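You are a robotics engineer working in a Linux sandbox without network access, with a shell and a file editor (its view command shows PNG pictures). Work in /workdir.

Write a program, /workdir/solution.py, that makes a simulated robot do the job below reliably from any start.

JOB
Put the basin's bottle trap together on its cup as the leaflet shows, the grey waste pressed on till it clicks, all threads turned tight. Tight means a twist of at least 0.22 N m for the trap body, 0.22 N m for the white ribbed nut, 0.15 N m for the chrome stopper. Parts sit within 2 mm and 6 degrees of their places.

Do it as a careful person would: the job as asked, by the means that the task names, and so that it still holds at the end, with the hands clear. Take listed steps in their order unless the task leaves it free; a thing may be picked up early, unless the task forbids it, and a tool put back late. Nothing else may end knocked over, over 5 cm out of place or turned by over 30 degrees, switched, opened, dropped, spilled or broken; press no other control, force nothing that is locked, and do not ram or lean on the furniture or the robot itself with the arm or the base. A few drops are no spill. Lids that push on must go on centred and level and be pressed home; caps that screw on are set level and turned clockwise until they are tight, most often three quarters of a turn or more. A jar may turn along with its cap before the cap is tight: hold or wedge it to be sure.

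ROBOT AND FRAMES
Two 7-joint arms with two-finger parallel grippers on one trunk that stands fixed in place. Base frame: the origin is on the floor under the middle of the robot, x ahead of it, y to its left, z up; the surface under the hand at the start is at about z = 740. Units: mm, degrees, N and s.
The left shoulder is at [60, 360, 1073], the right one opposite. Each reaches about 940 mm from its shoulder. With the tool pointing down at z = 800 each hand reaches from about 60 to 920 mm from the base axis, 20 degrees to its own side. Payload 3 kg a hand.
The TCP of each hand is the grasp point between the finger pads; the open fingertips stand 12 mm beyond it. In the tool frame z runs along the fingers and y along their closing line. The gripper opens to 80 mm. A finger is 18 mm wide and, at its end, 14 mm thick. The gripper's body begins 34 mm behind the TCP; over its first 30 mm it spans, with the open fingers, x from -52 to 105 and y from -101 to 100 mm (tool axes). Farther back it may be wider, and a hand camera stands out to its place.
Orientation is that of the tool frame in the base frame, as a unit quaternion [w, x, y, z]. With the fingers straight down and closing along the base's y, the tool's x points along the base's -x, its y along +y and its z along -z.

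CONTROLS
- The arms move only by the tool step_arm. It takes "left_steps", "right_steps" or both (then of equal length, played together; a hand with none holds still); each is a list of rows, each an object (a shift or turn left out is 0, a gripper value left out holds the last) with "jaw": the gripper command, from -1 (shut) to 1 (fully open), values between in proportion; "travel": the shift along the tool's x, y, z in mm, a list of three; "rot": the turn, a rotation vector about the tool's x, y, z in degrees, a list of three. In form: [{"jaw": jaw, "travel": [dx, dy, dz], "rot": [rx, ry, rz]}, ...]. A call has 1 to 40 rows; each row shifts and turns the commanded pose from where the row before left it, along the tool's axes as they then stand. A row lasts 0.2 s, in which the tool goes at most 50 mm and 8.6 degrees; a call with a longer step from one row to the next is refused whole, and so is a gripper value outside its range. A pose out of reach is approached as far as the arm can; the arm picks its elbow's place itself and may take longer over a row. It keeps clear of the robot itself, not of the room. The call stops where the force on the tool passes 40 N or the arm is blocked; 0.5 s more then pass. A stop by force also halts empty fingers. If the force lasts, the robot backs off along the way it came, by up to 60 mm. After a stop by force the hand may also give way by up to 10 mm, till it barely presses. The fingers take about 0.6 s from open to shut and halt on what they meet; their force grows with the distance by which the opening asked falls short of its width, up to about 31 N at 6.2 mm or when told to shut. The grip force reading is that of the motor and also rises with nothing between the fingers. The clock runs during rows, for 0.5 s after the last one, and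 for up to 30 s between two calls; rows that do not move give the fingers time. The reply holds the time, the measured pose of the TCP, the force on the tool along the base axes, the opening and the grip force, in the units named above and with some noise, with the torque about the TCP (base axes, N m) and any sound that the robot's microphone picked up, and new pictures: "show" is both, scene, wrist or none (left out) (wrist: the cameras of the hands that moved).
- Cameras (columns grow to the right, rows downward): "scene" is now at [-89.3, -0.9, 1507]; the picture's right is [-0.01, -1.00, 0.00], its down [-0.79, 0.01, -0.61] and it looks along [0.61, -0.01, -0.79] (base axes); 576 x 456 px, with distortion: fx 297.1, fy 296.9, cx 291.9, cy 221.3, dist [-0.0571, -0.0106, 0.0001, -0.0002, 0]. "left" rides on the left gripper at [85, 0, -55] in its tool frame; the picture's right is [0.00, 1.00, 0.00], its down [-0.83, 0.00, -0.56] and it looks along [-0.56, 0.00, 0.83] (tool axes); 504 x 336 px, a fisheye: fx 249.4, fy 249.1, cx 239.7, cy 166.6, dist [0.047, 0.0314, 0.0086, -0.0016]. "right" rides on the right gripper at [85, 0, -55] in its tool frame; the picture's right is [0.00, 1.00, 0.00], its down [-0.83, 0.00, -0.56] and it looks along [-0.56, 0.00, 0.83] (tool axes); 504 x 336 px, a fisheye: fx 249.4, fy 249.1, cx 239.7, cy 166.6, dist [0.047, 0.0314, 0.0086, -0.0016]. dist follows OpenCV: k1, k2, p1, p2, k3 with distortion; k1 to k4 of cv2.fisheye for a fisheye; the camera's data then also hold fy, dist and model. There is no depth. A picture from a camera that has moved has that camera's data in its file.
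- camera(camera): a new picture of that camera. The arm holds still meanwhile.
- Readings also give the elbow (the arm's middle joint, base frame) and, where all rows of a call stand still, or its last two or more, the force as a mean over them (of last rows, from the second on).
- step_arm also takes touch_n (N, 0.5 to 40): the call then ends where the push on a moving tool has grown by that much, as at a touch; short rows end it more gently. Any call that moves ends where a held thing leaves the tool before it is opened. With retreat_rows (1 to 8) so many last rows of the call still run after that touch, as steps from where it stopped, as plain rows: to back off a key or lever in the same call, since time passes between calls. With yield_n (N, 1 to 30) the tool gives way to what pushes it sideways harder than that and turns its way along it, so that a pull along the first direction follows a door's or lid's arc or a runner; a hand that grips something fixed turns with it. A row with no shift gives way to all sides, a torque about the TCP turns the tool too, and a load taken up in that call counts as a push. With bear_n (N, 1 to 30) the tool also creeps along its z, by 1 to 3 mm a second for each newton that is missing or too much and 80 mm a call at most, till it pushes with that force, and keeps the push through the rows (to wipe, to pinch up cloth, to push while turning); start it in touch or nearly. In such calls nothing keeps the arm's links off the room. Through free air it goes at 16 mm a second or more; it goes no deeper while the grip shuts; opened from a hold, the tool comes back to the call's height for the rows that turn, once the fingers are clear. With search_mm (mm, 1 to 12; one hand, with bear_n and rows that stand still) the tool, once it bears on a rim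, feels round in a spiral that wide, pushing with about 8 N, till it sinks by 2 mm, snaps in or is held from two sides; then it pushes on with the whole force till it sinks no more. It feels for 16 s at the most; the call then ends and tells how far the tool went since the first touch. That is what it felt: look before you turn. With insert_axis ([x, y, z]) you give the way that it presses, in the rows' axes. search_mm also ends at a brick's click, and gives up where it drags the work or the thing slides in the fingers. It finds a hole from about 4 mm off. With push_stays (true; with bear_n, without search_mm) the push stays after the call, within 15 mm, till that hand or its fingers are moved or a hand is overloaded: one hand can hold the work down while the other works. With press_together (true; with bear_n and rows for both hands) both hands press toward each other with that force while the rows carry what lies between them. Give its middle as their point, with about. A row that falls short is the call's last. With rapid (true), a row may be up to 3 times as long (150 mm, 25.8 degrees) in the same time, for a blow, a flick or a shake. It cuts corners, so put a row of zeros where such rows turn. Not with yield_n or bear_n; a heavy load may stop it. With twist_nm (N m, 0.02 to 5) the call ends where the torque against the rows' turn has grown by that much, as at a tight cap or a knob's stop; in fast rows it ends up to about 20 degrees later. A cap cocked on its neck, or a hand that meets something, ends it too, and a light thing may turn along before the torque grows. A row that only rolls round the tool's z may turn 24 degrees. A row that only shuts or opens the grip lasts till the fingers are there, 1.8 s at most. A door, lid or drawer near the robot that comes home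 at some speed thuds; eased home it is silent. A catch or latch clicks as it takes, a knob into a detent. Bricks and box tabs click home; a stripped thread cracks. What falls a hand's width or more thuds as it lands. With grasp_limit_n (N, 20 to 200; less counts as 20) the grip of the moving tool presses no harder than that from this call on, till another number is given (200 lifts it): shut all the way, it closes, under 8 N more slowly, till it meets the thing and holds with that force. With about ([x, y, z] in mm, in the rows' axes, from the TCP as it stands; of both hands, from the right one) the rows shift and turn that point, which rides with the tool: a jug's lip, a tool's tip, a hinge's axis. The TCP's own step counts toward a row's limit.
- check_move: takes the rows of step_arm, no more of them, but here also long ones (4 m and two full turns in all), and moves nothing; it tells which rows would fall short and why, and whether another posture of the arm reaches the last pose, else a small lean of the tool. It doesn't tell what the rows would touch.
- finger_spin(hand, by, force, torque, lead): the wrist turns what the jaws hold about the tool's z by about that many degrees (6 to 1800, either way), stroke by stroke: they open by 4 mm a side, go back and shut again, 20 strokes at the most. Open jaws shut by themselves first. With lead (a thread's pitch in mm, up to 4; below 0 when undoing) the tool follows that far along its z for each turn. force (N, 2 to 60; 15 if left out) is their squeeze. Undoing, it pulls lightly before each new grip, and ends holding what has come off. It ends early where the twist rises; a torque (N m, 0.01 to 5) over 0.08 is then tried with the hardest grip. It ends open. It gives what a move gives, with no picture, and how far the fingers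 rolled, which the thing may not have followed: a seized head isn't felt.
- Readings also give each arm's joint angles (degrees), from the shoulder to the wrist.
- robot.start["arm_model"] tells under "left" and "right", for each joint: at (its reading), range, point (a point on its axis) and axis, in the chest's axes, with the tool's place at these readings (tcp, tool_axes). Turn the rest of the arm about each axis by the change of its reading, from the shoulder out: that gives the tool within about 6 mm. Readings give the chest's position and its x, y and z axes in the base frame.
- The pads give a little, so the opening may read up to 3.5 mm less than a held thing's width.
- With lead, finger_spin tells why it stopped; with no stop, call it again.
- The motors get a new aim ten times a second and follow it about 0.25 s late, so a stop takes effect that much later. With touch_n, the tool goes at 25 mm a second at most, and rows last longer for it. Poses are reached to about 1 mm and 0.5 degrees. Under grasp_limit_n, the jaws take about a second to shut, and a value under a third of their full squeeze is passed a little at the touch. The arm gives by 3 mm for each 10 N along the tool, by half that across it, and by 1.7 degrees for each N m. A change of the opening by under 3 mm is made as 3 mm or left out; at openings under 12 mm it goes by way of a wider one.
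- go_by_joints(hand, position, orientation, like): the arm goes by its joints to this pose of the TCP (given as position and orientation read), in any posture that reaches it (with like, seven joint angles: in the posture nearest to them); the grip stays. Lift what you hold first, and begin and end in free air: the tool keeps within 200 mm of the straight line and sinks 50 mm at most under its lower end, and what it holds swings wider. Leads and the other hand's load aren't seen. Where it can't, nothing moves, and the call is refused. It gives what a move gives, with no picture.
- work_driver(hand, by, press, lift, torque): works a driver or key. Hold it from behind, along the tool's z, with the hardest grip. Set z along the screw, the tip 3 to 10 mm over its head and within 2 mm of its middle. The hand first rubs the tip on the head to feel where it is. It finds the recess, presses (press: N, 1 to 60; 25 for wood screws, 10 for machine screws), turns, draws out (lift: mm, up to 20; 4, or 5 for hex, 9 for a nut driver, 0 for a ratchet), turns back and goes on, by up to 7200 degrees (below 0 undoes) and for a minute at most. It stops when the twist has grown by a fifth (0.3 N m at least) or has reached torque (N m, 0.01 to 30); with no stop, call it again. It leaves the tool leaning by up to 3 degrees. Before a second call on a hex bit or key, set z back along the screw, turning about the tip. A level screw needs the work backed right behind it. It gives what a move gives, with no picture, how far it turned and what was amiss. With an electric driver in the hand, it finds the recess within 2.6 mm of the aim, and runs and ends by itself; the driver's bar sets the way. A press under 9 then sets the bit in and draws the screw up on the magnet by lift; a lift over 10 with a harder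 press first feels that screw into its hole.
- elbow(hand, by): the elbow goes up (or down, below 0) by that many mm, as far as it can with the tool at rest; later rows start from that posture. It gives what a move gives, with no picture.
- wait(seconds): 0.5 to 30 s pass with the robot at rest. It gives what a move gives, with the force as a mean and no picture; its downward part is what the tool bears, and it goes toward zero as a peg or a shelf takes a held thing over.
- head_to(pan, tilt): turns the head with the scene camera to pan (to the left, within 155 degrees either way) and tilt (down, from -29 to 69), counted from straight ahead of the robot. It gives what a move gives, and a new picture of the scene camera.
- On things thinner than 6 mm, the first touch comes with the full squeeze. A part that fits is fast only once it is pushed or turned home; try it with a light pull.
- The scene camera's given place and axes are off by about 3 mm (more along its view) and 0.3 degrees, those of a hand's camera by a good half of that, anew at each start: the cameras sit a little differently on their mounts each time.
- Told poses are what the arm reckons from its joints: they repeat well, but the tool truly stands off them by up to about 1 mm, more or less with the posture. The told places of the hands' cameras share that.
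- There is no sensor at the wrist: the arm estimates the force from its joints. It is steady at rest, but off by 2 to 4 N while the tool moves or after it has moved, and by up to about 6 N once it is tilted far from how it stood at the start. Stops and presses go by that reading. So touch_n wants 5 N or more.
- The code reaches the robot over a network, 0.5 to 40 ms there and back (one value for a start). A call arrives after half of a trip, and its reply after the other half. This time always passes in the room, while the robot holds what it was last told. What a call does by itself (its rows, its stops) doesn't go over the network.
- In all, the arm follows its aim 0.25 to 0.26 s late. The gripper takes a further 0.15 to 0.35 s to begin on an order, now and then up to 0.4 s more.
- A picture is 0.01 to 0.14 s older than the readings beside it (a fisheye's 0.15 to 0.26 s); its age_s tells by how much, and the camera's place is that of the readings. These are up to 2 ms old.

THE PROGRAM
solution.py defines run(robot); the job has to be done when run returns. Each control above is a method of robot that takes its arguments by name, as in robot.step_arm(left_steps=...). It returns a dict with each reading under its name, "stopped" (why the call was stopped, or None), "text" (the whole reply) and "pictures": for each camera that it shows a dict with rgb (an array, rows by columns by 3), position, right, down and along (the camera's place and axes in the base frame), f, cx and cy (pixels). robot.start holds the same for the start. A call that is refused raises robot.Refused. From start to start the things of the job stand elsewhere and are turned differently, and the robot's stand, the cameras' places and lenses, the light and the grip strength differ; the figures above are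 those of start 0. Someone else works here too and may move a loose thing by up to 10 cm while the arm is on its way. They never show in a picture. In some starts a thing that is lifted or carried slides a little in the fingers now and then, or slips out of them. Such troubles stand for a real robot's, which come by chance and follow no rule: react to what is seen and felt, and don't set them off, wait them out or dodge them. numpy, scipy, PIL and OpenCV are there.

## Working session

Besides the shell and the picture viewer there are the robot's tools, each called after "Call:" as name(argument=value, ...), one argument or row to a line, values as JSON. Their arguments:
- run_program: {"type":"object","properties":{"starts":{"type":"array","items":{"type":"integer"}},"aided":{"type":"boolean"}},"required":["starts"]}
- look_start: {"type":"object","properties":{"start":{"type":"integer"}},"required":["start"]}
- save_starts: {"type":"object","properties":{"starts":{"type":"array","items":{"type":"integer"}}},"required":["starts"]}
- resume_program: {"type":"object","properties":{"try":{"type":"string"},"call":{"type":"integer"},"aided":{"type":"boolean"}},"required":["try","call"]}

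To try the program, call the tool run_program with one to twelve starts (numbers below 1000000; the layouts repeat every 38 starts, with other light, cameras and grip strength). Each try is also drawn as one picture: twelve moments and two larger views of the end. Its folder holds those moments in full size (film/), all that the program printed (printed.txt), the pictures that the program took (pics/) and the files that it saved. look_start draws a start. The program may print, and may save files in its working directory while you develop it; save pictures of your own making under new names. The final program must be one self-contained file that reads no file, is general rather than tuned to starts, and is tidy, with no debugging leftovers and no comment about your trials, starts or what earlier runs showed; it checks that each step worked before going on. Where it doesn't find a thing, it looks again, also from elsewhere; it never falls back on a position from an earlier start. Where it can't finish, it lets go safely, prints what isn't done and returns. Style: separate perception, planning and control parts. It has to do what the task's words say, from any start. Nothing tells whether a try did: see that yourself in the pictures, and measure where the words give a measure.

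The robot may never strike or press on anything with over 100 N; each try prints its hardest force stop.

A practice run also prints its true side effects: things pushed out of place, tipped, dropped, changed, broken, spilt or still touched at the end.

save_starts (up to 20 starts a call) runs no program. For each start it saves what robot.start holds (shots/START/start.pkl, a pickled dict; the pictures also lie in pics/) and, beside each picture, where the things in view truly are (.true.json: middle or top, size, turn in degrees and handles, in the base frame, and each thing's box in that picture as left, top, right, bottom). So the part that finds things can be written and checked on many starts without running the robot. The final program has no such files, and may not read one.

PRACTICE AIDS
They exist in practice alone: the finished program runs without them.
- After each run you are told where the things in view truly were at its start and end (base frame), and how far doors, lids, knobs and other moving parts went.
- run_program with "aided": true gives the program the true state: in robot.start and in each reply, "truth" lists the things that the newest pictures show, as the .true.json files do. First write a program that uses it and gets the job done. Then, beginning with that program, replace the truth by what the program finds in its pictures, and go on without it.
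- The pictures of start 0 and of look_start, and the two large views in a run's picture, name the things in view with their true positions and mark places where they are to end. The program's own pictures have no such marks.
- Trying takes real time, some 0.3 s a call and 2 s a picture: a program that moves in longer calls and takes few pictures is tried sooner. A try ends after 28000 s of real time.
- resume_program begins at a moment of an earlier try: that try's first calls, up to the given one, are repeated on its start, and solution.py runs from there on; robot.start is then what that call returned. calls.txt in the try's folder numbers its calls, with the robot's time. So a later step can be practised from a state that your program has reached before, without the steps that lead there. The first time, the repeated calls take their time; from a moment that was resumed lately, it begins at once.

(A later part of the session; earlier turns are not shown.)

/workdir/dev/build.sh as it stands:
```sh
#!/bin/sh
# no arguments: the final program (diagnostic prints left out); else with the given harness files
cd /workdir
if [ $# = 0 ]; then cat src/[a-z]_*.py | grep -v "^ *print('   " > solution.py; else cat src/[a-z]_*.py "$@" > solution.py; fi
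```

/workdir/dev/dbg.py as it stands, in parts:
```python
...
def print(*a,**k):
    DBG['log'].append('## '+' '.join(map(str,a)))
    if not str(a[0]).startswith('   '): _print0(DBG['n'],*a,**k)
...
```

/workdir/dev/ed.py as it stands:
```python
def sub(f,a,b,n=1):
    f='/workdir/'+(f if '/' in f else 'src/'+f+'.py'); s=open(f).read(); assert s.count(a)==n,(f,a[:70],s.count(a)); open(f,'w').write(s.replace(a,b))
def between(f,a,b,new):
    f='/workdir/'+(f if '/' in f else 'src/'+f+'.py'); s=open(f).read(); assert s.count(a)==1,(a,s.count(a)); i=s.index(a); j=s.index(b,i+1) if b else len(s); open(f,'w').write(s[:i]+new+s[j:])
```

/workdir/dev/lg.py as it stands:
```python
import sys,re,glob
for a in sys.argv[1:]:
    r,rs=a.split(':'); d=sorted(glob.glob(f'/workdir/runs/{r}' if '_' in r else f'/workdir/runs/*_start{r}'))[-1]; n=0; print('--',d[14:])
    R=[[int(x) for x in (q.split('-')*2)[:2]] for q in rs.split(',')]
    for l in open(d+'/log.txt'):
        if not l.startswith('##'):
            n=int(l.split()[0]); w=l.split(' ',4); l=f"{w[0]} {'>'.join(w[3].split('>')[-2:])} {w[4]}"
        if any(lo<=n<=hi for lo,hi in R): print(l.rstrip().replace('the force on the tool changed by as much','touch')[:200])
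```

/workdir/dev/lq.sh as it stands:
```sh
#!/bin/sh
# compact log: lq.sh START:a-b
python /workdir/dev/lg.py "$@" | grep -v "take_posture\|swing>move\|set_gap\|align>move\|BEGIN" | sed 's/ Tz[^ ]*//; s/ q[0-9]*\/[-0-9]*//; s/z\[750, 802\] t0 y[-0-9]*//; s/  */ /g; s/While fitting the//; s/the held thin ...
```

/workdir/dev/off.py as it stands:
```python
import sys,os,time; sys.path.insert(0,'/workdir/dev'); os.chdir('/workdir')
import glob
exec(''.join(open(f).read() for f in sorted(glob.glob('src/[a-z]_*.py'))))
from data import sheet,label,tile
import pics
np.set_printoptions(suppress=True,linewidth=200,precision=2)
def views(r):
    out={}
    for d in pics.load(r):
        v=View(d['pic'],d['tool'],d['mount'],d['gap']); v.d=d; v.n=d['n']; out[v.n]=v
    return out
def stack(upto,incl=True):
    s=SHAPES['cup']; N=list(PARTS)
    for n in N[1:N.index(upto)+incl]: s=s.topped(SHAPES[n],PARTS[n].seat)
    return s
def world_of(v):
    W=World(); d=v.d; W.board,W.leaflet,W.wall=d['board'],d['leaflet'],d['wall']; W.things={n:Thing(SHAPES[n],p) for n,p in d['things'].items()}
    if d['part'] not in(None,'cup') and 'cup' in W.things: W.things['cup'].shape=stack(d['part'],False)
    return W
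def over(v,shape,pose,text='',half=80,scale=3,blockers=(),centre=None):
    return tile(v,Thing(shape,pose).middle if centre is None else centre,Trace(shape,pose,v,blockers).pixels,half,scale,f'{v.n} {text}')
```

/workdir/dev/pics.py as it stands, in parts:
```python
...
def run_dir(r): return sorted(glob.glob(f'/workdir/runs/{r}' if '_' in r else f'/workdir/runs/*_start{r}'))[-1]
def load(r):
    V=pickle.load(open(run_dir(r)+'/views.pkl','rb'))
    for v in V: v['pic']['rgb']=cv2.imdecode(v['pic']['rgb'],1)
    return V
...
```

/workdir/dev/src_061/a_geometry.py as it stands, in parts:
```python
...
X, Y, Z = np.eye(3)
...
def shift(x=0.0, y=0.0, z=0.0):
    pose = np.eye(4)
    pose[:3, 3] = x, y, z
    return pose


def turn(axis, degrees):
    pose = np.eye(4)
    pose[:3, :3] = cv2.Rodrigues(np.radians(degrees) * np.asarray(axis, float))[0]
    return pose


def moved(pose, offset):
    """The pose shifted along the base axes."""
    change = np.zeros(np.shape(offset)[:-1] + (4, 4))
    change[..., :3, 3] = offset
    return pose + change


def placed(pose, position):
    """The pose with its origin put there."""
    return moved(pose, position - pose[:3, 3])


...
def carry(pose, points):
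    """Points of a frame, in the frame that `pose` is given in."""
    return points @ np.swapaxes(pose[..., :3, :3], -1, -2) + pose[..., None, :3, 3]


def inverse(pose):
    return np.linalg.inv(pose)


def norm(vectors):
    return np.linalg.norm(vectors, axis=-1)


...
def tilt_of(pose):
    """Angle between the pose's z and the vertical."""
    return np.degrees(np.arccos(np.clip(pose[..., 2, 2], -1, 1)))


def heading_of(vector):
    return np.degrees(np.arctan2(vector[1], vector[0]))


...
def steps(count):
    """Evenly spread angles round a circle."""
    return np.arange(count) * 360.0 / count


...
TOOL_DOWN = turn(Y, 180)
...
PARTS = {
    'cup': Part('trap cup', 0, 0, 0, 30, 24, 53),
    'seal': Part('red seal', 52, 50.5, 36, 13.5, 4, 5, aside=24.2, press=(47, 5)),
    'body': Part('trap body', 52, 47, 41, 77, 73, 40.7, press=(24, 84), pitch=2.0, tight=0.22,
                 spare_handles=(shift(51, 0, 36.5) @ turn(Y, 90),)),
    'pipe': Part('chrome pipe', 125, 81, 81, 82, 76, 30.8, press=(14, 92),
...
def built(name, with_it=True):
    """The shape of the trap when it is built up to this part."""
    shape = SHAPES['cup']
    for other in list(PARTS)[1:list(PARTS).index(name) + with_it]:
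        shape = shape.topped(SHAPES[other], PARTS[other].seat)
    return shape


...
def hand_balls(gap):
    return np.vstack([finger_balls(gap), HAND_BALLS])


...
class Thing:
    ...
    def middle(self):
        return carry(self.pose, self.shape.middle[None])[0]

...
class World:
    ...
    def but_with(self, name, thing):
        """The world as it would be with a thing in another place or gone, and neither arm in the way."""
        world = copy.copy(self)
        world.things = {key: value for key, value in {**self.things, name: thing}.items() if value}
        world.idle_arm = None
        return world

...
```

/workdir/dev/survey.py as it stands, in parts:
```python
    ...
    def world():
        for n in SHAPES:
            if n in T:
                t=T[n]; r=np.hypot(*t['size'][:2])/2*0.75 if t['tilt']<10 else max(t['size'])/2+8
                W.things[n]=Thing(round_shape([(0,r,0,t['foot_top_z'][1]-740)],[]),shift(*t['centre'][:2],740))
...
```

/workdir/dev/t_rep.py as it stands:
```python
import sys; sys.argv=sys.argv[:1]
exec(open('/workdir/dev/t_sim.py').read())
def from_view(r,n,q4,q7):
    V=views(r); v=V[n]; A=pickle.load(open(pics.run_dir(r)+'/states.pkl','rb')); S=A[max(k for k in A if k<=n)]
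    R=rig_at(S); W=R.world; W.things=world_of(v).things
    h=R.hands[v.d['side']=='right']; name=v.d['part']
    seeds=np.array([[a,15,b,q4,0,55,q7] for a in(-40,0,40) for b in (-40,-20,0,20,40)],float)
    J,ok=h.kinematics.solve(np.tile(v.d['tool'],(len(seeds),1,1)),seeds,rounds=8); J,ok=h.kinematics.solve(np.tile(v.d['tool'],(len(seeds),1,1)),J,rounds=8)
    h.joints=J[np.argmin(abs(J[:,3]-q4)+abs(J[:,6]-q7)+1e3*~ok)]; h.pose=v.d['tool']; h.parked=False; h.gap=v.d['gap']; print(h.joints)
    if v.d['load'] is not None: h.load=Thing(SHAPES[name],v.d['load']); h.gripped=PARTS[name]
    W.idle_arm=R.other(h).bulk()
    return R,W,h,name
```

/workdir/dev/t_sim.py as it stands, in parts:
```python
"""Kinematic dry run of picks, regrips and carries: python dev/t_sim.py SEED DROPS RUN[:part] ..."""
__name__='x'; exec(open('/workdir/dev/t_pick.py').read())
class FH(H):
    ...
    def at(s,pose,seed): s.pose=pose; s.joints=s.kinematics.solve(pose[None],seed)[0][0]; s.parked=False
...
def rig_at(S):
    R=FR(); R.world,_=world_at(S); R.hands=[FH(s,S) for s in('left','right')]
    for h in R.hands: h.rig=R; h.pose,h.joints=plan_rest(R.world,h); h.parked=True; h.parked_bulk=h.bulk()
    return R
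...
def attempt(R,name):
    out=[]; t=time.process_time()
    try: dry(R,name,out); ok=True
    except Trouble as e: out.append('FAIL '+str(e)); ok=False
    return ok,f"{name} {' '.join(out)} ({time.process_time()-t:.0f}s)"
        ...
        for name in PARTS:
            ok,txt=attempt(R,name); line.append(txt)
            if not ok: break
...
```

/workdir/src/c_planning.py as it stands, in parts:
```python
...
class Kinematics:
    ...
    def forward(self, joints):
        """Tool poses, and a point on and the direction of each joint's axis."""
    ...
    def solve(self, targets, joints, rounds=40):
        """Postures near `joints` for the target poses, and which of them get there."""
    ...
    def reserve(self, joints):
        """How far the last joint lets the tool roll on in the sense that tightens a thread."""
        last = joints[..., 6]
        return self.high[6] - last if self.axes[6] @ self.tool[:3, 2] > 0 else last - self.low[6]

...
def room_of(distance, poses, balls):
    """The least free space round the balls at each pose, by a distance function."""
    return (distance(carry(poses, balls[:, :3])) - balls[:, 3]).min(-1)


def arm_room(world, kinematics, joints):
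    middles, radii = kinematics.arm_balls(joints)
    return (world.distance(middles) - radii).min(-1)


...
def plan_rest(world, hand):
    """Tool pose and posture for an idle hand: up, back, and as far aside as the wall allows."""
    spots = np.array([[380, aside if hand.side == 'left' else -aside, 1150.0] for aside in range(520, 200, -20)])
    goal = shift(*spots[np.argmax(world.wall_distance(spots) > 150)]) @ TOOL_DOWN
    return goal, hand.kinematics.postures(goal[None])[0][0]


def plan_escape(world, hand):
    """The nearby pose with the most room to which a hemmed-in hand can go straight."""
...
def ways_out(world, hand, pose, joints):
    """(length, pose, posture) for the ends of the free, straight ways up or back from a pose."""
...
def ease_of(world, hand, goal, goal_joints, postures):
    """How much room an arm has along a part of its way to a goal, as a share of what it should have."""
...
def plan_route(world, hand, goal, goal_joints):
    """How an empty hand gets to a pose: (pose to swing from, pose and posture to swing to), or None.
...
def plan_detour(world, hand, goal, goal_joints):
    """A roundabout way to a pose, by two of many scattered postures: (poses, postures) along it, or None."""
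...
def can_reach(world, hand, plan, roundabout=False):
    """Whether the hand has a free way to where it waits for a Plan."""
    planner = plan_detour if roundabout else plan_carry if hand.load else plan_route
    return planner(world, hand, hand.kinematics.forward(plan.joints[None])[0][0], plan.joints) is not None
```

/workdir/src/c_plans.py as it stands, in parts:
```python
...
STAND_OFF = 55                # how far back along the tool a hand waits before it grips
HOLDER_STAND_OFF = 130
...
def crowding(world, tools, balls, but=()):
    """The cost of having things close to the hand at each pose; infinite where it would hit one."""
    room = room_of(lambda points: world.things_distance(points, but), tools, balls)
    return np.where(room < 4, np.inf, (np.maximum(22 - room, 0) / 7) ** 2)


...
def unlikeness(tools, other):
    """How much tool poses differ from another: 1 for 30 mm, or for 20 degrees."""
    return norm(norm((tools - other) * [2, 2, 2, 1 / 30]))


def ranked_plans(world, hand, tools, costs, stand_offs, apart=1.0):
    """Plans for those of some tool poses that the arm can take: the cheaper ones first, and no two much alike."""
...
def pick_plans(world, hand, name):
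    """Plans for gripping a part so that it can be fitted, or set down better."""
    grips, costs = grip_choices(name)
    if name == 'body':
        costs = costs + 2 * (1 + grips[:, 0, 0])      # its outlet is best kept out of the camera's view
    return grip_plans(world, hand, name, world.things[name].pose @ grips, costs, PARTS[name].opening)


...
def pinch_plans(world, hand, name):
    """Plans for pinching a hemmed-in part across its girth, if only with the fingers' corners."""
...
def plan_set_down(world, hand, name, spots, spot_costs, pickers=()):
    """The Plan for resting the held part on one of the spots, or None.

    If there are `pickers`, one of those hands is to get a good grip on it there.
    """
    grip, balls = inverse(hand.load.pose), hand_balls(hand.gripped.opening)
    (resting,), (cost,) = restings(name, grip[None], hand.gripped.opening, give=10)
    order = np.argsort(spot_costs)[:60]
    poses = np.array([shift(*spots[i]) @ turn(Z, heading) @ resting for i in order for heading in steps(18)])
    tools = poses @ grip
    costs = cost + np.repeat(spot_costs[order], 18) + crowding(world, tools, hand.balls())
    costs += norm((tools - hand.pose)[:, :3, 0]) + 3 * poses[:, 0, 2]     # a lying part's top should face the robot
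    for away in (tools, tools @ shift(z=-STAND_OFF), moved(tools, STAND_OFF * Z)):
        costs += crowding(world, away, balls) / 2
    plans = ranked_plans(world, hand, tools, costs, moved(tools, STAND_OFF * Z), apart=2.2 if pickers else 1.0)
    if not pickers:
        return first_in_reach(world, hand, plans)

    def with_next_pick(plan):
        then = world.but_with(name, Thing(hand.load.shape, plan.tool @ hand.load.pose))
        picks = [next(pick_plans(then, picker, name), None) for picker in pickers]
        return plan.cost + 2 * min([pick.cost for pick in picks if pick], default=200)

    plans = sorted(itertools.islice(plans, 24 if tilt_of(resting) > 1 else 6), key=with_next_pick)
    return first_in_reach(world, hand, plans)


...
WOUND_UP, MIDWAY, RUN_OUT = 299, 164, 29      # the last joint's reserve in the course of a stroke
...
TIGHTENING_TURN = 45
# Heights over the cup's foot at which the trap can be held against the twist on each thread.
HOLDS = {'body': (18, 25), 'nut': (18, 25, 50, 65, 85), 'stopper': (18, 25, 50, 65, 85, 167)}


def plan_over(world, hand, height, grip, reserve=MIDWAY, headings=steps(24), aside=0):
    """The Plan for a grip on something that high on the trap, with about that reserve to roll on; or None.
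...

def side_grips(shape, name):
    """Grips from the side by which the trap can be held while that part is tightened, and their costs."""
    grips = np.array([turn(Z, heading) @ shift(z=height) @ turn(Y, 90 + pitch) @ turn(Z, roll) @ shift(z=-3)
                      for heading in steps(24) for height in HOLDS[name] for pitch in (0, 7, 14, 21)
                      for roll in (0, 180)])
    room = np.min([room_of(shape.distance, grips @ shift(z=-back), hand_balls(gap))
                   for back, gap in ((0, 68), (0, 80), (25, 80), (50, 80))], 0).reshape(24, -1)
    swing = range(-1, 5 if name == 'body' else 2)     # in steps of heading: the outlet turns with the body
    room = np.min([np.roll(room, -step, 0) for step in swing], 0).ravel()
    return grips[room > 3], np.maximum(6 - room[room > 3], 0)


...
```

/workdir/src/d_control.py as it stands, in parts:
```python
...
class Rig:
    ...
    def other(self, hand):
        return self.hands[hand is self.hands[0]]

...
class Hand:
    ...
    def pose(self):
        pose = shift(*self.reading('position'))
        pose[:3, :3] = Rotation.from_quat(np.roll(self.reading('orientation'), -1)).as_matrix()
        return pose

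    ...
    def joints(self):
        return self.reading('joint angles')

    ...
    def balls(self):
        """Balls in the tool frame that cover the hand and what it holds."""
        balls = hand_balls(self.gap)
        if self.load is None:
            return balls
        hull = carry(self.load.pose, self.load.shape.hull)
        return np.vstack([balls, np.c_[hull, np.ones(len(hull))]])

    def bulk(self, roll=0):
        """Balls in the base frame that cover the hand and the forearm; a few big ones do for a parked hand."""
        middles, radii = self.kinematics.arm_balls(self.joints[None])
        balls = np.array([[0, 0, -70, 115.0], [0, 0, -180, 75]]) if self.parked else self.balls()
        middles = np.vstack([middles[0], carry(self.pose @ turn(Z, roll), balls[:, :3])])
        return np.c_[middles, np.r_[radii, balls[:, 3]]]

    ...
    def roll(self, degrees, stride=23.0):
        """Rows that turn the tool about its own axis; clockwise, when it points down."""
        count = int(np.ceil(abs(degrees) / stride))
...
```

```bash
cd /workdir && export OMP_NUM_THREADS=1 OPENBLAS_NUM_THREADS=1 && cat dev/t_pick.py | head -30; cat > /tmp/t3.py <<'EOF'
exec(open('/workdir/dev/t_rep.py').read())
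A=pickle.load(open(pics.run_dir('060_start106')+'/states.pkl','rb')); R=rig_at(A[min(A)]); W=R.world
print('board',W.board[:3,3],heading_of(W.board[:3,0]),'leaflet',W.leaflet[:3,3],heading_of(W.leaflet[:3,0]))
for n,t in W.things.items(): print(n,t.middle.round(),round(float(tilt_of(t.pose))))
psd=plan_set_down
def plan_set_down(W,h,name,*a):
    p=psd(W,h,name,*a); P=p.tool@h.load.pose; then=W.but_with(name,Thing(h.load.shape,P))
    print('set',name,h.side,round(p.cost,1),Thing(h.load.shape,P).middle.round(),'axis',P[:3,2],'outlet',P[:3,0],[ (lambda q:q and round(q.cost,1))(next(pick_plans(then,k,name),None)) for k in R.hands]); return p
for name in ('cup','seal','body'): print(attempt(R,name)[1])
pickle.dump((W.things,[(h.pose,h.joints,h.gap,h.parked) for h in R.hands]),open('/tmp/s106.pkl','wb')) if 0 else None
for h in R.hands:
    W.idle_arm=R.other(h).parked_bulk
    P=list(itertools.islice(pick_plans(W,h,'body'),12)); print(h.side,h.parked,h.joints.round(),len(P),[(round(p.cost),can_reach(W,h,p)) for p in P], len(list(itertools.islice(pinch_plans(W,h,'body'),12))))
    print(' room',room_of(W.distance,h.pose,h.balls()),arm_room(W,h.kinematics,h.joints[None]))
EOF
python /tmp/t3.py
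```

```text
exec(open('/workdir/dev/off.py').read())
import pickle
class H:
    def __init__(s,side,S):
        chest=shift(*S['start']['chest position']); chest[:3,:3]=np.array(S['start']['chest axes']).T
        s.side=side; s.kinematics=Kinematics(S['start']['arm_model'][side],chest); s.load=None; s.gap=80
    balls=Hand.balls
def world_at(S):
    W=World(); W.board,W.leaflet,W.wall=S['board'],S['leaflet'],S['wall']; W.rails=[Thing(RAILS,p) for p in S['rails']]
    W.things={n:Thing(SHAPES[n],p) for n,p in S['things'].items()}
    if S['part']!='cup': W.things['cup'].shape=built(S['part'],False)
    hands=[H(s,S) for s in('left','right')]
    for h in hands: h.pose,h.joints=plan_rest(W,h)
    return W,hands
if __name__=='__main__':
    rng=np.random.default_rng(int(sys.argv[1])); tot={}
    for r in sys.argv[2:]:
        A=pickle.load(open(pics.run_dir(r)+'/states.pkl','rb')); seen=set()
        for S in A.values():
            name=S['part']
            if name in seen or name not in S['things']: continue
            seen.add(name); W,hands=world_at(S); a=W.things.pop(name).middle; b=W.things['cup'].middle if name!='cup' else a
            k=0
            while k<4:
                p=a+(b-a)*rng.uniform()**2+rng.normal(0,45,3)
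                tilts=[t for t in REST_TILTS[name]]; t=rng.choice(tilts); rests=[q for q in rest_poses(name) if abs(tilt_of(q)-t)<1]; pose=moved(rests[rng.integers(len(rests))],[p[0],p[1],0])
                hull=carry(pose,SHAPES[name].hull); pose=moved(pose,(W.floor_at(hull)-hull[:,2]).max()*Z); hull=carry(pose,SHAPES[name].hull)
                if min(W.things_distance(hull).min()+10*(W.leaflet_distance(hull).min()<0),min(x.distance(hull).min() for x in W.rails))<1 or hull[:,0].min()<330: continue
                k+=1; T=Thing(SHAPES[name],pose); W2=W.but_with(name,T)
                plans=[first_in_reach(W2,h,pick_plans(W2,h,name)) or first_in_reach(W2,h,pinch_plans(W2,h,name)) for h in hands]; ok=[p is not None and can_reach(W2,h,p) for h,p in zip(hands,plans)]
board [655.3  17.8 750. ] 6.5 leaflet [899.02  76.74 740.  ] 26.0
cup [600. -63. 776.] 0
seal [570. 160. 761.] 0
body [677. 242. 777.] 93
pipe [ 791. -166.  796.] 0
washer [ 566. -169.  755.] 0
nut [516. 300. 761.] 0
waste [ 619. -286.  775.] 0
gasket [ 755. -233.  761.] 0
strainer [702. 112. 756.] 0
stopper [532.  74. 762.] 0
set cup left 0.9 [654. -63. 776.] axis [0. 0. 1.] outlet [ 1. -0.  0.] [np.float64(0.0), np.float64(0.0)]
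cup L-64/7/40 t0l0 [654. -63.] (3s)
seal L-69/6/31 t0l0 ^72 (1s)
set body left 31.6 [656. 280. 777.] axis [-0.76  0.64 -0.05] outlet [-0.64 -0.77 -0.  ] [np.float64(34.0), np.float64(57.6)]
set body left 5.6 [656. 280. 792.] axis [ 0. -0.  1.] outlet [-0.34 -0.94 -0.  ] [np.float64(0.0), np.float64(29.0)]
[detour plan_route] [detour plan_route] body  t93l90 ^53  t93l45 ^41 FAIL neither hand can grip the trap body (25s)
left False [   9.   73.    5.   40.  -11.  121. -189.] 12 [(0, False), (0, False), (0, False), (1, False), (1, False), (2, False), (2, False), (3, False), (4, False), (4, False), (4, False), (6, False)] 12
 room 32.749174926761945 [80.53]
right True [-17. -41.   0. 144.   0.  77. -17.] 12 [(29, True), (30, True), (31, True), (32, True), (34, True), (33, True), (33, True), (34, True), (35, True), (33, True), (37, True), (38, True)] 6
 room 48.894353596154474 [72.58]
```

```bash
cd /workdir && export OMP_NUM_THREADS=1 OPENBLAS_NUM_THREADS=1 && cat > /tmp/t4.py <<'EOF'
exec(open('/workdir/dev/t_rep.py').read())
A=pickle.load(open(pics.run_dir('060_start106')+'/states.pkl','rb')); R=rig_at(A[min(A)]); W=R.world
for name in ('cup','seal','body'): attempt(R,name)
h=R.hands[0]; W.idle_arm=R.hands[1].parked_bulk
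print(h.pose.round(2),h.gap)
g,gj=plan_rest(W,h)
print('fk err',(h.kinematics.forward(h.joints[None])[0][0]-h.pose)[:3,3])
for l,e,q in ways_out(W,h,h.pose,h.joints): print(round(l),e[:3,3].round(),q.round(),room_of(W.distance,e,h.balls()).round(),room_of(W.leaflet_distance,e,h.balls()).round(),round(ease_of(W,h,g,gj,np.linspace(q,gj,40)),2))
for up in (40,80,130,190):
    q=h.kinematics.solve(moved(h.pose,up*Z)[None],h.joints)[0][0]; e=h.kinematics.forward(q[None])[0][0]; print(up,e[:3,3].round(),q.round(),room_of(W.leaflet_distance,e,h.balls()).round())
print('route',plan_route(W,h,g,gj) is not None,'detour',plan_detour(W,h,g,gj) is not None)
for k in range(3):
    e=plan_escape(W,h); print('escape',(e-h.pose)[:3,3].round()); h.at(e,h.joints)
    print(room_of(W.distance,e,h.balls()).round(),'route',plan_route(W,h,g,gj) is not None,'detour',plan_detour(W,h,g,gj) is not None)
EOF
python /tmp/t4.py
```

```text
[detour plan_route] [detour plan_route] [[  0.66  -0.34  -0.66 695.51]
 [ -0.24  -0.94   0.24 266.05]
 [ -0.71  -0.    -0.71 864.72]
 [  0.     0.     0.     1.  ]] 56.7
fk err [-42.72   4.6  -43.5 ]
0 [696. 266. 865.] [   9.   73.    5.   40.  -11.  121. -189.] 33.0 39.0 -0.08
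40 [651. 271. 856.] [  10.   70.    5.   40.  -11.  124. -190.] 54.0
80 [642. 273. 883.] [  10.   69.    4.   40.  -11.  129. -191.] 65.0
130 [621. 278. 908.] [  11.   68.    2.   40.  -11.  137. -193.] 71.0
190 [577. 295. 922.] [  12.   72.   -3.   40.  -10.  151. -198.] 62.0
route False detour False
escape [-22. -39.  40.]
58.0 route True detour True
escape [-22. -39.  40.]
102.0 route True detour True
escape [ 0.  0. 60.]
142.0 route True detour True
```

```bash
cd /workdir && export OMP_NUM_THREADS=1 OPENBLAS_NUM_THREADS=1 && PYTHONPATH=dev python - <<'EOF'
from ed import sub, between
sub('src/c_plans.py','''    grip, balls = inverse(hand.load.pose), hand_balls(hand.gripped.opening)
''','''    grip, balls, back = inverse(hand.load.pose), hand_balls(hand.gripped.opening), shift(z=-STAND_OFF)
''')
sub('src/c_plans.py','''    for away in (tools, tools @ shift(z=-STAND_OFF), moved(tools, STAND_OFF * Z)):''','''    for away in (tools, tools @ back, moved(tools, STAND_OFF * Z)):''')
sub('src/c_plans.py','''apart=2.2 if pickers else 1.0)
''','''apart=2.2 if pickers else 1.0)
    plans = (plan for plan in plans if hand.kinematics.solve(plan.tool[None] @ back, plan.joints)[1].all())
''')
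sub('dev/t_sim.py','''            ok,txt=attempt(R,name); line.append(txt)''','''            if name not in R.world.things: line.append(name+' MISSING'); R.world.things['cup'].shape=built(name); continue
            ok,txt=attempt(R,name); line.append(txt)''')
EOF
L=$(python - <<'EOF'
import glob,os
D={}
for f in sorted(glob.glob('/workdir/runs/0[56]*/states.pkl')):
    r=f.split('/')[-2]
    if r[:3] in('051','053','054','055','060'): D[int(r.split('start')[1])%38]=r
print(*D.values())
EOF
); echo $L | wc -w; echo $L | tr ' ' '\n' > dev/layouts.txt
(head -19 dev/layouts.txt | xargs python dev/t_sim.py 0 0 > /tmp/a.txt 2>&1 &) ; tail -n +20 dev/layouts.txt | xargs python dev/t_sim.py 0 0 > /tmp/b.txt 2>&1; sleep 20; cat /tmp/a.txt /tmp/b.txt | wc -l; grep -h -E "FAIL|detour|Error|MISSING" /tmp/a.txt /tmp/b.txt | cut -c1-300
```

```text
38
Still running in the background as job /tmp/bash_jobs.1000/0e04f66937a7 (pid 21385).
```

```bash
cd /workdir; cat /tmp/bash_jobs.1000/0e04f66937a7/stdout; cat /tmp/a.txt /tmp/b.txt | python -c "
import sys,re
for l in sys.stdin:
    for p in l.split('|'):
        for m in re.finditer(r'L(-?\d+)/(\d+)/(-?\d+)',p):
            if int(m[1])+int(m[3])<-75: print(l.split()[0],p.strip()[-70:])
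"
```

```text
38
37
055_start49 cup L-42/7/20 t0l0 [562. 179.] (2s) | seal L-69/6/37 t0r0 ^72 (1s) | body  t93l45 ^41  t0l0 ^61 (7s) | pipe  t0l0 ^75 (1s) | washer  t0l0 ^93 (1s) | nut L-155/17/129 t15r0 ^139 (1s) | waste  t19r7 ^52  t0r0 ^131 (6s) | gasket  t0r0 ^144 (1s) | strainer  t178lP180 ^55  t180lP180 ^55  t180
053_start23 cup  t0l0 [ 564. -180.] (2s) | seal L-68/6/35 t0l0 ^80 (1s) | body L-128/7/52 t93l90 ^54  t93l45 ^44  t0l0 ^59 (16s) | pipe  t0l0 ^117 (1s) | washer L-140/17/130 t30l0 ^118 (1s) | nut L-121/7/100 t0l0 ^84 (1s) | waste  t138rP168 ^98  t138rP180 ^55  t138rP180 ^55  t138rP180 ^55  t138rP180
060_start102 cup L-105/7/100 t0l0 [552.  65.] (2s) | seal L-70/6/19 t0l0 ^82 (1s) | body  t102l100 ^52  t93l45 ^44 L-39/7/20 t0l0 ^73 (15s) | pipe  t0l0 ^114 (2s) | washer  t27l23 ^51  t0l0 ^87 (5s) | nut L-132/17/100 t16l0 ^91 (1s) | waste L-96/17/68 t138lP180 ^55  t138rP180 ^55  t138rP180 ^55  t13
051_start8 cup L-77/7/70 t0r0 [493. 169.] (2s) | seal L-70/6/40 t0r0 ^67 (1s) | body  t93l45 ^40  t0l0 ^59 (10s) | pipe  t0l0 ^71 (2s) | washer L-122/7/96 t0l0 ^96 (1s) | nut L-149/17/48 t18r0 ^179 (1s) | waste L-69/7/40 t0r0 ^124 (2s) | gasket  t0r0 ^151 (1s) | strainer  t180lP180 ^55  t180lP180 ^5
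055_start47 cup  t0l0 [552.  -2.] (2s) | seal L-70/6/40 t0l0 ^74 (1s) | body  t93l45 ^41  t0l0 ^62 (8s) | pipe  t0l0 ^71 (1s) | washer  t21r15 ^118  t0r0 ^119 (5s) | nut L-127/7/24 t0r0 ^176 (2s) | waste L-83/7/69 t0r0 ^109 (2s) | gasket  t0r0 ^130 (1s) | strainer L-109/19/99 t159lP180 ^50  t180lP18
060_start101 cup  t0l0 [467.   0.] (2s) | seal L-69/6/40 t0l0 ^76 (1s) | body  t94l45 ^38  t0l0 ^59 (7s) | pipe  t0l0 ^81 (2s) | washer L-143/17/97 t26l0 ^104 (1s) | nut L-129/17/100 t17l0 ^84 (1s) | waste  t0l0 ^96 (2s) | gasket  t0r0 ^151 (1s) | strainer  t180lP180 ^55  t180lP180 ^55  t180lP180 ^5
060_start109 cup  t0r0 [611. -88.] (2s) | seal L-69/6/40 t0r0 ^69 (1s) | body  t93l90 ^54  t93l45 ^41  t0l0 ^59 (15s) | pipe  t0r0 ^110 (2s) | washer L-44/7/20 t0r0 ^107 (1s) | nut L-54/7/40 t0r0 ^108 (1s) | waste L-59/7/40 t0r0 ^123 (2s) | gasket  t0r0 ^158 (1s) | strainer  t0l0 ^132 (1s) | stopper
054_start58 cup L-73/7/40 t0r0 [532. 117.] (2s) | seal L-70/6/35 t0r0 ^68 (1s) | body  t93l45 ^39  t0l0 ^59 (9s) | pipe  t0l0 ^71 (2s) | washer  t0l0 ^102 (1s) | nut L-148/18/97 t19r0 ^112 (1s) | waste L-88/7/70 t0r0 ^119 (1s) | gasket  t0r0 ^131 (1s) | strainer  t0l0 ^101 (2s) | stopper MISSING
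055_start60 cup L-87/7/70 t0r0 [617.  10.] (2s) | seal L-70/6/40 t0r0 ^69 (1s) | body  t101l100 ^54 L-39/7/20 t93r45 ^46 L-39/7/20 t0r0 ^67 (17s) | pipe L-164/17/130 t0r0 ^79 (1s) | washer  t21r0 ^106 (1s) | nut  t0r0 ^94 (1s) | waste  t138rP180 ^53  t138rP180 ^55  t138rP180 ^55  t138rP180 ^55  t138
053_start23 body L-128/7/52 t93l90 ^54  t93l45 ^44  t0l0 ^59 (16s)
051_start5 body L-166/17/79 t93r45 ^46  t0r0 ^69 (8s)
051_start6 waste L-131/7/36 t0l0 ^126 (2s)
051_start8 nut L-149/17/48 t18r0 ^179 (1s)
055_start47 nut L-127/7/24 t0r0 ^176 (2s)
053_start13 stopper L-153/17/70 t0r7 ^117  t0r0 ^143 (6s)
060_start100 nut L-148/17/40 t20r0 ^127 (2s)
060_start104 pipe L-162/17/56 t0l0 ^85 (2s)
060_start104 washer L-123/7/40 t0l0 ^113 (1s)
060_start105 washer L-153/17/54 t17l0 ^112 (1s)
060_start106 washer L-109/7/25 t0r0 ^120 (1s)
054_start48 stopper L-152/17/40 t0r8 ^86  t0r0 ^101 (7s)
054_start50 washer L-128/7/35 t0l0 ^83 (1s)
054_start50 stopper L-120/7/33 t0r0 ^217 (2s)
054_start55 stopper L-159/17/40 t0l0 ^191 (1s)
055_start40 pipe L-137/7/40 t0l0 ^72 (2s)
```

```bash
cd /workdir; grep -h -o -E "FAIL [a-z ]*|detour [a-z_]*" /tmp/a.txt /tmp/b.txt | sort | uniq -c; pgrep -f t_sim | wc -l; sh dev/build.sh dev/dbg.py; python -c "import solution"; cp -r src dev/src_062
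```

```text
      7 FAIL loop 
2
```

Call:
run_program(
  starts=[112,114,120,121],
  aided=false,
)

```text
start 112: the program ran to its end; ended at 1422 s after 799 calls; force stops 0; side effects: none; picture: runs/063_start112/film.png
truly, at the start (base frame, mm): trap cup middle [562.0, 155.0, 776.0], turned -77.0 degrees; red seal middle [557.0, 312.0, 760.0], turned -77.0 degrees; chrome pipe middle [718.0, 159.0, 796.0], turned -119.0 degrees; blue washer middle [701.0, -12.0, 754.0], turned -168.0 degrees; black gasket middle [782.0, -58.0, 761.0], turned -77.0 degrees; chrome strainer middle [732.0, 257.0, 756.0], turned -166.0 degrees; trap body middle [637.0, 494.0, 775.0], turned -120.0 degrees; white ribbed nut middle [719.0, 420.0, 761.0], turned -68.0 degrees; grey waste middle [531.0, 16.0, 770.0], turned 83.0 degrees; chrome stopper middle [836.0, -9.0, 762.0], turned -87.0 degrees; trap parts board middle [658.0, 180.0, 749.0], turned -77.0 degrees
truly, at the end (base frame, mm): trap cup middle [583.0, 135.0, 776.0], turned -140.0 degrees; red seal middle [583.0, 134.0, 788.0], turned -95.0 degrees; chrome pipe middle [584.0, 135.0, 877.0], turned 33.0 degrees; black gasket middle [583.0, 135.0, 937.0], turned 121.0 degrees; chrome strainer middle [583.0, 136.0, 938.0], turned -98.0 degrees; trap body middle [599.0, 136.0, 833.0], turned 1.0 degrees; white ribbed nut middle [583.0, 135.0, 877.0], turned 46.0 degrees; grey waste middle [583.0, 135.0, 930.0], turned -77.0 degrees; chrome stopper middle [583.0, 135.0, 956.0], turned 68.0 degrees
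385 While fitting the white ribbed nut: the left hand was stopped: stopped in row 6 (left hand): the held thing left the tool; the commanded pose is now the measured one.
797 The trap is put together.
calls 799 pictures 143 cpu 115

start 114: the program ran to its end; ended at 1400 s after 749 calls; force stops 0; side effects: none; picture: runs/063_start114/film.png
truly, at the start (base frame, mm): trap cup middle [539.0, -2.0, 776.0], turned -110.0 degrees; red seal middle [440.0, 163.0, 760.0], turned -84.0 degrees; chrome pipe middle [354.0, 48.0, 786.0], turned 3.0 degrees; blue washer middle [464.0, -305.0, 754.0], turned 38.0 degrees; black gasket middle [619.0, -231.0, 761.0], turned -84.0 degrees; chrome strainer middle [579.0, 98.0, 756.0], turned 99.0 degrees; trap body middle [421.0, 367.0, 767.0], turned 9.0 degrees; white ribbed nut middle [466.0, 247.0, 761.0], turned -176.0 degrees; grey waste middle [638.0, -52.0, 775.0], turned -110.0 degrees; chrome stopper middle [529.0, -144.0, 762.0], turned 76.0 degrees; trap leaflet middle [854.0, -34.0, 873.0], turned -85.0 degrees; trap parts board middle [524.0, 21.0, 749.0], turned -84.0 degrees
truly, at the end (base frame, mm): trap cup middle [446.0, -22.0, 776.0], turned 165.0 degrees; red seal middle [445.0, -22.0, 788.0], turned -159.0 degrees; chrome pipe middle [445.0, -22.0, 877.0], turned -99.0 degrees; black gasket middle [446.0, -22.0, 937.0], turned 72.0 degrees; chrome strainer middle [445.0, -22.0, 938.0], turned 53.0 degrees; trap body middle [436.0, -10.0, 833.0], turned 127.0 degrees; white ribbed nut middle [445.0, -22.0, 877.0], turned -132.0 degrees; grey waste middle [445.0, -22.0, 930.0], turned -60.0 degrees; chrome stopper middle [445.0, -22.0, 956.0], turned -101.0 degrees
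155 While fitting the trap body: the left hand was stopped: stopped in row 7 (left hand): the held thing left the tool; the commanded pose is now the measured one.
747 The trap is put together.
calls 749 pictures 146 cpu 149

start 120: the program ran to its end; ended at 1555 s after 837 calls; force stops 0; side effects: none; picture: runs/063_start120/film.png
truly, at the start (base frame, mm): trap cup middle [641.0, 31.0, 776.0], turned 13.0 degrees; red seal middle [640.0, 172.0, 760.0], turned -89.0 degrees; chrome pipe middle [819.0, 146.0, 796.0], turned 53.0 degrees; blue washer middle [875.0, -272.0, 750.0], turned -170.0 degrees; black gasket middle [790.0, -234.0, 761.0], turned -89.0 degrees; chrome strainer middle [785.0, 328.0, 756.0], turned -97.0 degrees; trap body middle [866.0, 58.0, 768.0], turned -160.0 degrees; white ribbed nut middle [640.0, 337.0, 761.0], turned 68.0 degrees; grey waste middle [587.0, -200.0, 775.0], turned -28.0 degrees; chrome stopper middle [668.0, -183.0, 762.0], turned 48.0 degrees; trap parts board middle [713.0, 24.0, 749.0], turned -89.0 degrees
truly, at the end (base frame, mm): trap cup middle [687.0, 11.0, 776.0], turned 23.0 degrees; red seal middle [688.0, 11.0, 788.0], turned -136.0 degrees; chrome pipe middle [687.0, 11.0, 877.0], turned -95.0 degrees; black gasket middle [686.0, 11.0, 937.0], turned 130.0 degrees; chrome strainer middle [687.0, 10.0, 938.0], turned 38.0 degrees; trap body middle [674.0, 2.0, 833.0], turned -146.0 degrees; white ribbed nut middle [687.0, 11.0, 877.0], turned 66.0 degrees; grey waste middle [687.0, 11.0, 930.0], turned -173.0 degrees; chrome stopper middle [687.0, 11.0, 956.0], turned -49.0 degrees
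314 While fitting the blue washer: the blue washer no longer lies as it did.
835 The trap is put together.
calls 837 pictures 151 cpu 154

start 121: the program ran to its end; ended at 738 s after 364 calls; force stops 0; side effects: trap cup on the floor; trap seal on the floor; trap body on the floor; picture: runs/063_start121/film.png
truly, at the start (base frame, mm): trap cup middle [659.0, -43.0, 776.0], turned 99.0 degrees; red seal middle [604.0, 65.0, 760.0], turned -91.0 degrees; chrome pipe middle [632.0, -239.0, 796.0], turned -38.0 degrees; blue washer middle [730.0, -45.0, 754.0], turned 66.0 degrees; black gasket middle [736.0, -347.0, 761.0], turned -91.0 degrees; chrome strainer middle [828.0, -279.0, 747.0], turned 143.0 degrees; trap body middle [641.0, 237.0, 774.0], turned -29.0 degrees; white ribbed nut middle [526.0, 75.0, 759.0], turned -91.0 degrees; grey waste middle [558.0, -378.0, 775.0], turned -87.0 degrees; chrome stopper middle [570.0, -200.0, 762.0], turned 30.0 degrees; trap parts board middle [671.0, -86.0, 749.0], turned -91.0 degrees
truly, at the end (base frame, mm): trap cup middle [395.0, -235.0, 29.0], turned 96.0 degrees; chrome pipe middle [633.0, -239.0, 796.0], turned -38.0 degrees; blue washer middle [730.0, -45.0, 754.0], turned 66.0 degrees; black gasket middle [737.0, -347.0, 761.0], turned -91.0 degrees; chrome strainer middle [828.0, -279.0, 747.0], turned 143.0 degrees; trap body middle [449.0, -213.0, 25.0], turned 97.0 degrees; white ribbed nut middle [526.0, 75.0, 759.0], turned -91.0 degrees; grey waste middle [558.0, -378.0, 775.0], turned -87.0 degrees; chrome stopper middle [570.0, -200.0, 762.0], turned 30.0 degrees
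216 While fitting the trap body: the left hand was stopped: stopped in row 10 (left hand): the held thing left the tool; the commanded pose is now the measured one.
232 While fitting the trap body: the trap is not standing where it can be seen.
247 While fitting the trap body: the trap is not standing where it can be seen.
259 While fitting the trap body: the trap is not standing where it can be seen.
273 While fitting the trap body: the trap is not standing where it can be seen.
285 While fitting the trap body: the trap is not standing where it can be seen.
299 While fitting the trap body: the trap is not standing where it can be seen.
311 While fitting the trap body: the trap is not standing where it can be seen.
325 While fitting the trap body: the trap is not standing where it can be seen.
337 While fitting the trap body: the trap is not standing where it can be seen.
351 While fitting the trap body: the trap is not standing where it can be seen.
363 While fitting the trap body: the trap is not standing where it can be seen.
363 Stopped, because the trap body could not be fitted. Not fitted: trap body, chrome pipe, blue washer, white ribbed nut, grey waste, black gasket, chrome strainer, chrome stopper.
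calls 364 pictures 112 cpu 175
```

```bash
cd /workdir; grep -E "^##" runs/063_start121/log.txt | grep -v -E "aligned|find_" | head -40 | cut -c1-120; sh dev/lq.sh 063_start121:208-224; grep -h "^##    hold" runs/060*/log.txt runs/063*/log.txt runs/055*/log.txt | awk '{print $4}' | sort -n | uniq -c; for f in runs/060*/log.txt runs/063*/log.txt; do grep -h "^##    hold" $f | awk '{printf "%s ", $4}'; echo -n "| "; done
```

```text
## BEGIN cup cpu 16
## study_part 0.57 at[659.2 -43.1 776. ] tilt 0
## BEGIN seal cpu 20
## study_part 0.72 at[603.4  65.3 760.5] tilt 0
##    landed seal 0.3 [ 0.3 -0.7]
##    slant [ 0.  -0.  -0.5] [0.3 0.5]
##    inspect seal 1.2 [ 0.3 -0.1 15.4] 0.4
##    press seal 37 11.8
##    inspect seal 1.2 [ 0.6 -0.1 11.5] 0.0
##    press seal 47 0.8
##    inspect seal 0.73 [ 0.2 -0.5  1.2] 0.0
## BEGIN body cpu 26
## study_part 0.52 at[628.2 244.2 776.8] tilt 88
## study_part 0.49 at[706.6 175.3 792. ] tilt 0
## study_part 0.48 at[706.7 175.6 792. ] tilt 0
##    landed body 0.7 [-0.   0.3]
##    inspect body 0.74 [0.1 0.6 5.2] 0.2
##    stroke [-0.3 -0.5] 4.5 5.2 0.47
##    stroke [-0.4 -1.5] 3.1 3.7 0.62
##    stroke [-0.3 -0.4] 1.6 2.2 0.6
##    stroke [-0.2 -1.4] 0.1 0.7 0.6
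##    stroke [-0.1 -1.5] 0.1 -0.8 0.52
##    stroke [-0.7 -1. ] 0.0 -2.3 0.64
##    inspect body 0.72 [ 0.1 -0.1  0.7] 0.4
##    hold -59 100 1.4 [  2.  -2. 118.] [-0.58  0.8  -0.12]
## While fitting the trap body: the left hand was stopped: stopped in row 10 (left hand): the held thing left the tool; 
## BEGIN body cpu 65
## While fitting the trap body: the trap is not standing where it can be seen.
## BEGIN body cpu 73
## While fitting the trap body: the trap is not standing where it can be seen.
## BEGIN body cpu 83
## While fitting the trap body: the trap is not standing where it can be seen.
## BEGIN body cpu 92
## While fitting the trap body: the trap is not standing where it can be seen.
## BEGIN body cpu 102
## While fitting the trap body: the trap is not standing where it can be seen.
## BEGIN body cpu 113
## While fitting the trap body: the trap is not standing where it can be seen.
## BEGIN body cpu 123
## While fitting the trap body: the trap is not standing where it can be seen.
-- 063_start121
209 come_over>align l [585.2 -70.1 890.8] F[-1.7 -0.9 1.7] g57.0/0
## aligned 0 [-0.03 0.29] [0. 0.]
210 come_round>feel l [585.4 -70.3 868.6] F[0.2 -0.9 2.4] g57.0/0
## hold -59 100 1.4 [ 2. -2. 118.] [-0.58 0.8 -0.12]
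211 tighten l [585.2 -70.8 868.3] F[1.0 -0.3 0.0] g57.0/0
216 rise>move l [584.9 -70.6 954.3] F[-0.8 1.1 -1.1] g30.6/0 STOP LEFT
##  trap body: the left hand was stopped: stopped in row 10 (left hand): LEFTded pose is now the measured one.
217 free_hand>feel r [709.6 -242.7 894.3] F[-2.1 -1.3 -0.8] g80.1/0 HEARD thud
222 look_at>look l [552.1 -49.4 945.2] F[-0.3 -1.1 0.5] g57.0/0
224 look_at>look l [605.7 -37.2 945.5] F[0.4 -1.0 -0.1] g57.0/0
## find_trap 0.05 at[591. -50.5] d[ 5.8 19.9] yaw 45
     22 0
     50 45
      7 70
      1 100
      2 130
70 45 45 | 45 45 0 | 45 45 0 | 130 45 0 | 70 45 0 | 45 70 45 0 | 45 45 0 | 130 45 0 | 45 45 0 | 45 70 0 | 45 45 0 | 45 45 45 | 45 45 0 | 45 45 0 | 45 45 0 | 100 | 
```

```bash
cd /workdir && export OMP_NUM_THREADS=1 OPENBLAS_NUM_THREADS=1 && PYTHONPATH=dev python - <<'EOF'
from ed import sub, between
sub('src/c_plans.py','''HOLDS = {'body': (18, 25), 'nut': (18, 25, 50, 65, 85), 'stopper': (18, 25, 50, 65, 85, 167)}
''','''HOLDS = {'body': (18, 25), 'nut': (25, 50, 58, 65, 71), 'stopper': (25, 50, 65, 71, 85, 167)}


@dataclass
class Hold:
    """How one hand keeps the trap still from the side while the other tightens a part from above."""
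    plan: Plan                # the holder's
    lift: float               # how far the trap must be lifted for the holder to fit
    spin: float               # how far it must first be turned clockwise, to get its outlet out of the way
    roll: float = 0.0         # of the upper hand before it grips
''')
between('src/c_plans.py','def side_grips(shape, name):',None,'''def room_between(holder_tool, tops, name):
    """The room between the holder and the hand that tightens a part, for each of the poses at which that may start."""
    balls, top_balls = hand_balls(80), hand_balls(PARTS[name].opening)
    middles = carry(holder_tool, balls[:, :3])
    swept = tops[:, None] @ [turn(Z, degrees) for degrees in np.linspace(0, TIGHTENING_TURN, 4)]
    return room_of(lambda points: (norm(points[..., None, :] - middles) - balls[:, 3]).min(-1), swept, top_balls).min(1)


@functools.cache
def side_grips(name):
    """Grips by which the trap can be held while that part is tightened, their costs, and the spins they need."""
    top = shift(z=PARTS[name].seat + PARTS[name].grip) @ TOOL_DOWN
    tops = np.array([top @ turn(Z, roll) for roll in steps(24)])
    kinds = [shift(z=height) @ turn(Y, 90 + pitch) @ turn(Z, roll) @ shift(z=-3)
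             for height in HOLDS[name] for pitch in (0, 3.5, 7, 14, 21) for roll in (0, 180)]
    kinds = np.array([kind for kind in kinds if room_between(kind, tops, name).max() > 14])
    grips = np.array([turn(Z, heading) @ kinds for heading in steps(24)])
    room = np.min([room_of(built(name).distance, grips @ shift(z=-back), hand_balls(gap))
                   for back, gap in ((0, 68), (0, 80), (25, 80), (50, 80))], 0)
    swing = range(-1, 5 if name == 'body' else 2)     # in steps of heading: the outlet turns with the body
    room = np.min([np.roll(room, -step, 0) for step in swing], 0)
    spins = np.r_[0, 60:270:15]
    rooms = np.array([np.roll(room, -spin // 15, 0) for spin in spins])
    rooms[1:] = np.min([np.roll(rooms[1:], step, 1) for step in (-1, 0, 1)], 0)
    costs = np.where(rooms > 3, np.maximum(6 - rooms, 0) + np.sqrt(spins / 6)[:, None, None], np.inf)
    fair = np.isfinite(costs.min(0))
    return grips[fair], costs.min(0)[fair], spins[costs.argmin(0)][fair]


def holds(world, holder, name, may_spin):
    """The Holds that a hand can take while that part is tightened. A trap that is lifted may fall, so low ones lead."""
    trap, balls = world.things['cup'], hand_balls(80)
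    world = world.but_with('cup', trap)
    grips, grip_costs, spins = side_grips(name)
    for lift in (0, 12, 24, 35, 45, 60, 80, 100, 130):
        tools = moved(trap.pose, lift * Z) @ grips
        costs = grip_costs + sum(crowding(world, tools @ shift(z=-back), balls, but=['cup'])
                                 for back in np.linspace(0, HOLDER_STAND_OFF, 5)) / 3
        costs[room_of(world.floor_distance, tools, balls) < 10] = np.inf
        costs[tools[:, 1, 2] * (1 if holder.side == 'right' else -1) < 0.1] = np.inf
        costs[(spins > 0) & (not may_spin)] = np.inf
        for plan in ranked_plans(world, holder, tools, costs, tools @ shift(z=-HOLDER_STAND_OFF), apart=0):
            spin = spins[unlikeness(tools, plan.tool).argmin()]
            if plan.cost < 12 + 4 * (spin > 0):
                yield Hold(plan, lift, spin)


def hold_cost(world, holder, name, may_spin):
    hold = next(holds(world, holder, name, may_spin), None)
    return hold.lift / 4 + hold.plan.cost / 2 if hold else 50


def plan_hold(world, hand, holder, name, may_spin):
    """The best Hold to which the holder has a way, with the other hand now round the part; or None."""
    shared = copy.copy(world)
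    rolls = hand.reserve - np.arange(WOUND_UP, RUN_OUT + TIGHTENING_TURN, -7.5)
    top = placed(hand.pose, carry(world.things['cup'].pose, (PARTS[name].seat + PARTS[name].grip) * Z[None])[0])
    tops = np.array([top @ turn(Z, roll) for roll in rolls])
    for hold in holds(world, holder, name, may_spin):
        room = room_between(moved(hold.plan.tool, -hold.lift * Z), tops, name)
        shared.idle_arm = hand.bulk(rolls[room.argmax()])
        if room.max() > 13 and can_reach(shared, holder, hold.plan):
            return replace(hold, roll=rolls[room.argmax()])
    return None
''')
EOF
cat > dev/t_hold.py <<'EOF'
import sys; ARGS=sys.argv[1:]
exec(open('/workdir/dev/t_rep.py').read())
N=list(PARTS); rng=np.random.default_rng(0)
for r in ARGS:
    A=pickle.load(open(pics.run_dir(r)+'/states.pkl','rb')); line=[]
    for name in HOLDS:
        S=[S for S in A.values() if S['part']==name]
        if not S: continue
        R=rig_at(S[-1]); W=R.world; W.things.pop(name,None); T=W.things['cup']; T.shape=built(name); T.pose=T.pose@turn(Z,rng.uniform(0,360))
        t=time.process_time(); part=PARTS[name]; O=[]
        for h in R.hands:
            h.gap=part.opening; p=plan_over(W,h,T.shape.height+31,TOOL_DOWN); h.gap=80
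            if p: O.append((p.cost+hold_cost(W,R.other(h),name,True),h,p))
        _,h,p=min(O,key=lambda o:o[0]); h.gap=part.opening; h.at(placed(p.tool,T.pose[:3,3]+(part.seat+part.grip)*Z),p.joints); h.reserve=h.kinematics.reserve(h.joints)
        H=plan_hold(W,h,R.other(h),name,True)
        line.append(f"{h.side[0]} "+(f"L{H.lift} s{H.spin} c{H.plan.cost:.0f} h{H.plan.tool[2,3]-750-H.lift:.0f} p{tilt_of(H.plan.tool)-90:.0f}" if H else 'NONE')+f" {time.process_time()-t:.0f}s")
    print(r[9:],round((T.middle-W.board[:3,3])@W.board[:3,0]),' | '.join(line),flush=True)
EOF
(head -19 dev/layouts.txt | xargs python dev/t_hold.py > /tmp/a.txt 2>&1 &) ; tail -n +20 dev/layouts.txt | xargs python dev/t_hold.py 063_start121 > /tmp/b.txt 2>&1; sleep 10; cat /tmp/a.txt /tmp/b.txt
```

```text
Traceback (most recent call last):
  File "/workdir/dev/t_hold.py", line 9, in <module>
    R=rig_at(S[-1]); W=R.world; W.things.pop(name,None); T=W.things['cup']; T.shape=built(name); T.pose=T.pose@turn(Z,rng.uniform(0,360))
  File "<string>", line 18, in rig_at
  File "<string>", line 12, in world_at
TypeError: 'Hold' object is not callable
121 -96 r L45 s105 c4 h18 p3 2s
Traceback (most recent call last):
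  File "/workdir/dev/t_hold.py", line 9, in <module>
    R=rig_at(S[-1]); W=R.world; W.things.pop(name,None); T=W.things['cup']; T.shape=built(name); T.pose=T.pose@turn(Z,rng.uniform(0,360))
  File "<string>", line 18, in rig_at
  File "<string>", line 12, in world_at
TypeError: 'Hold' object is not callable
```

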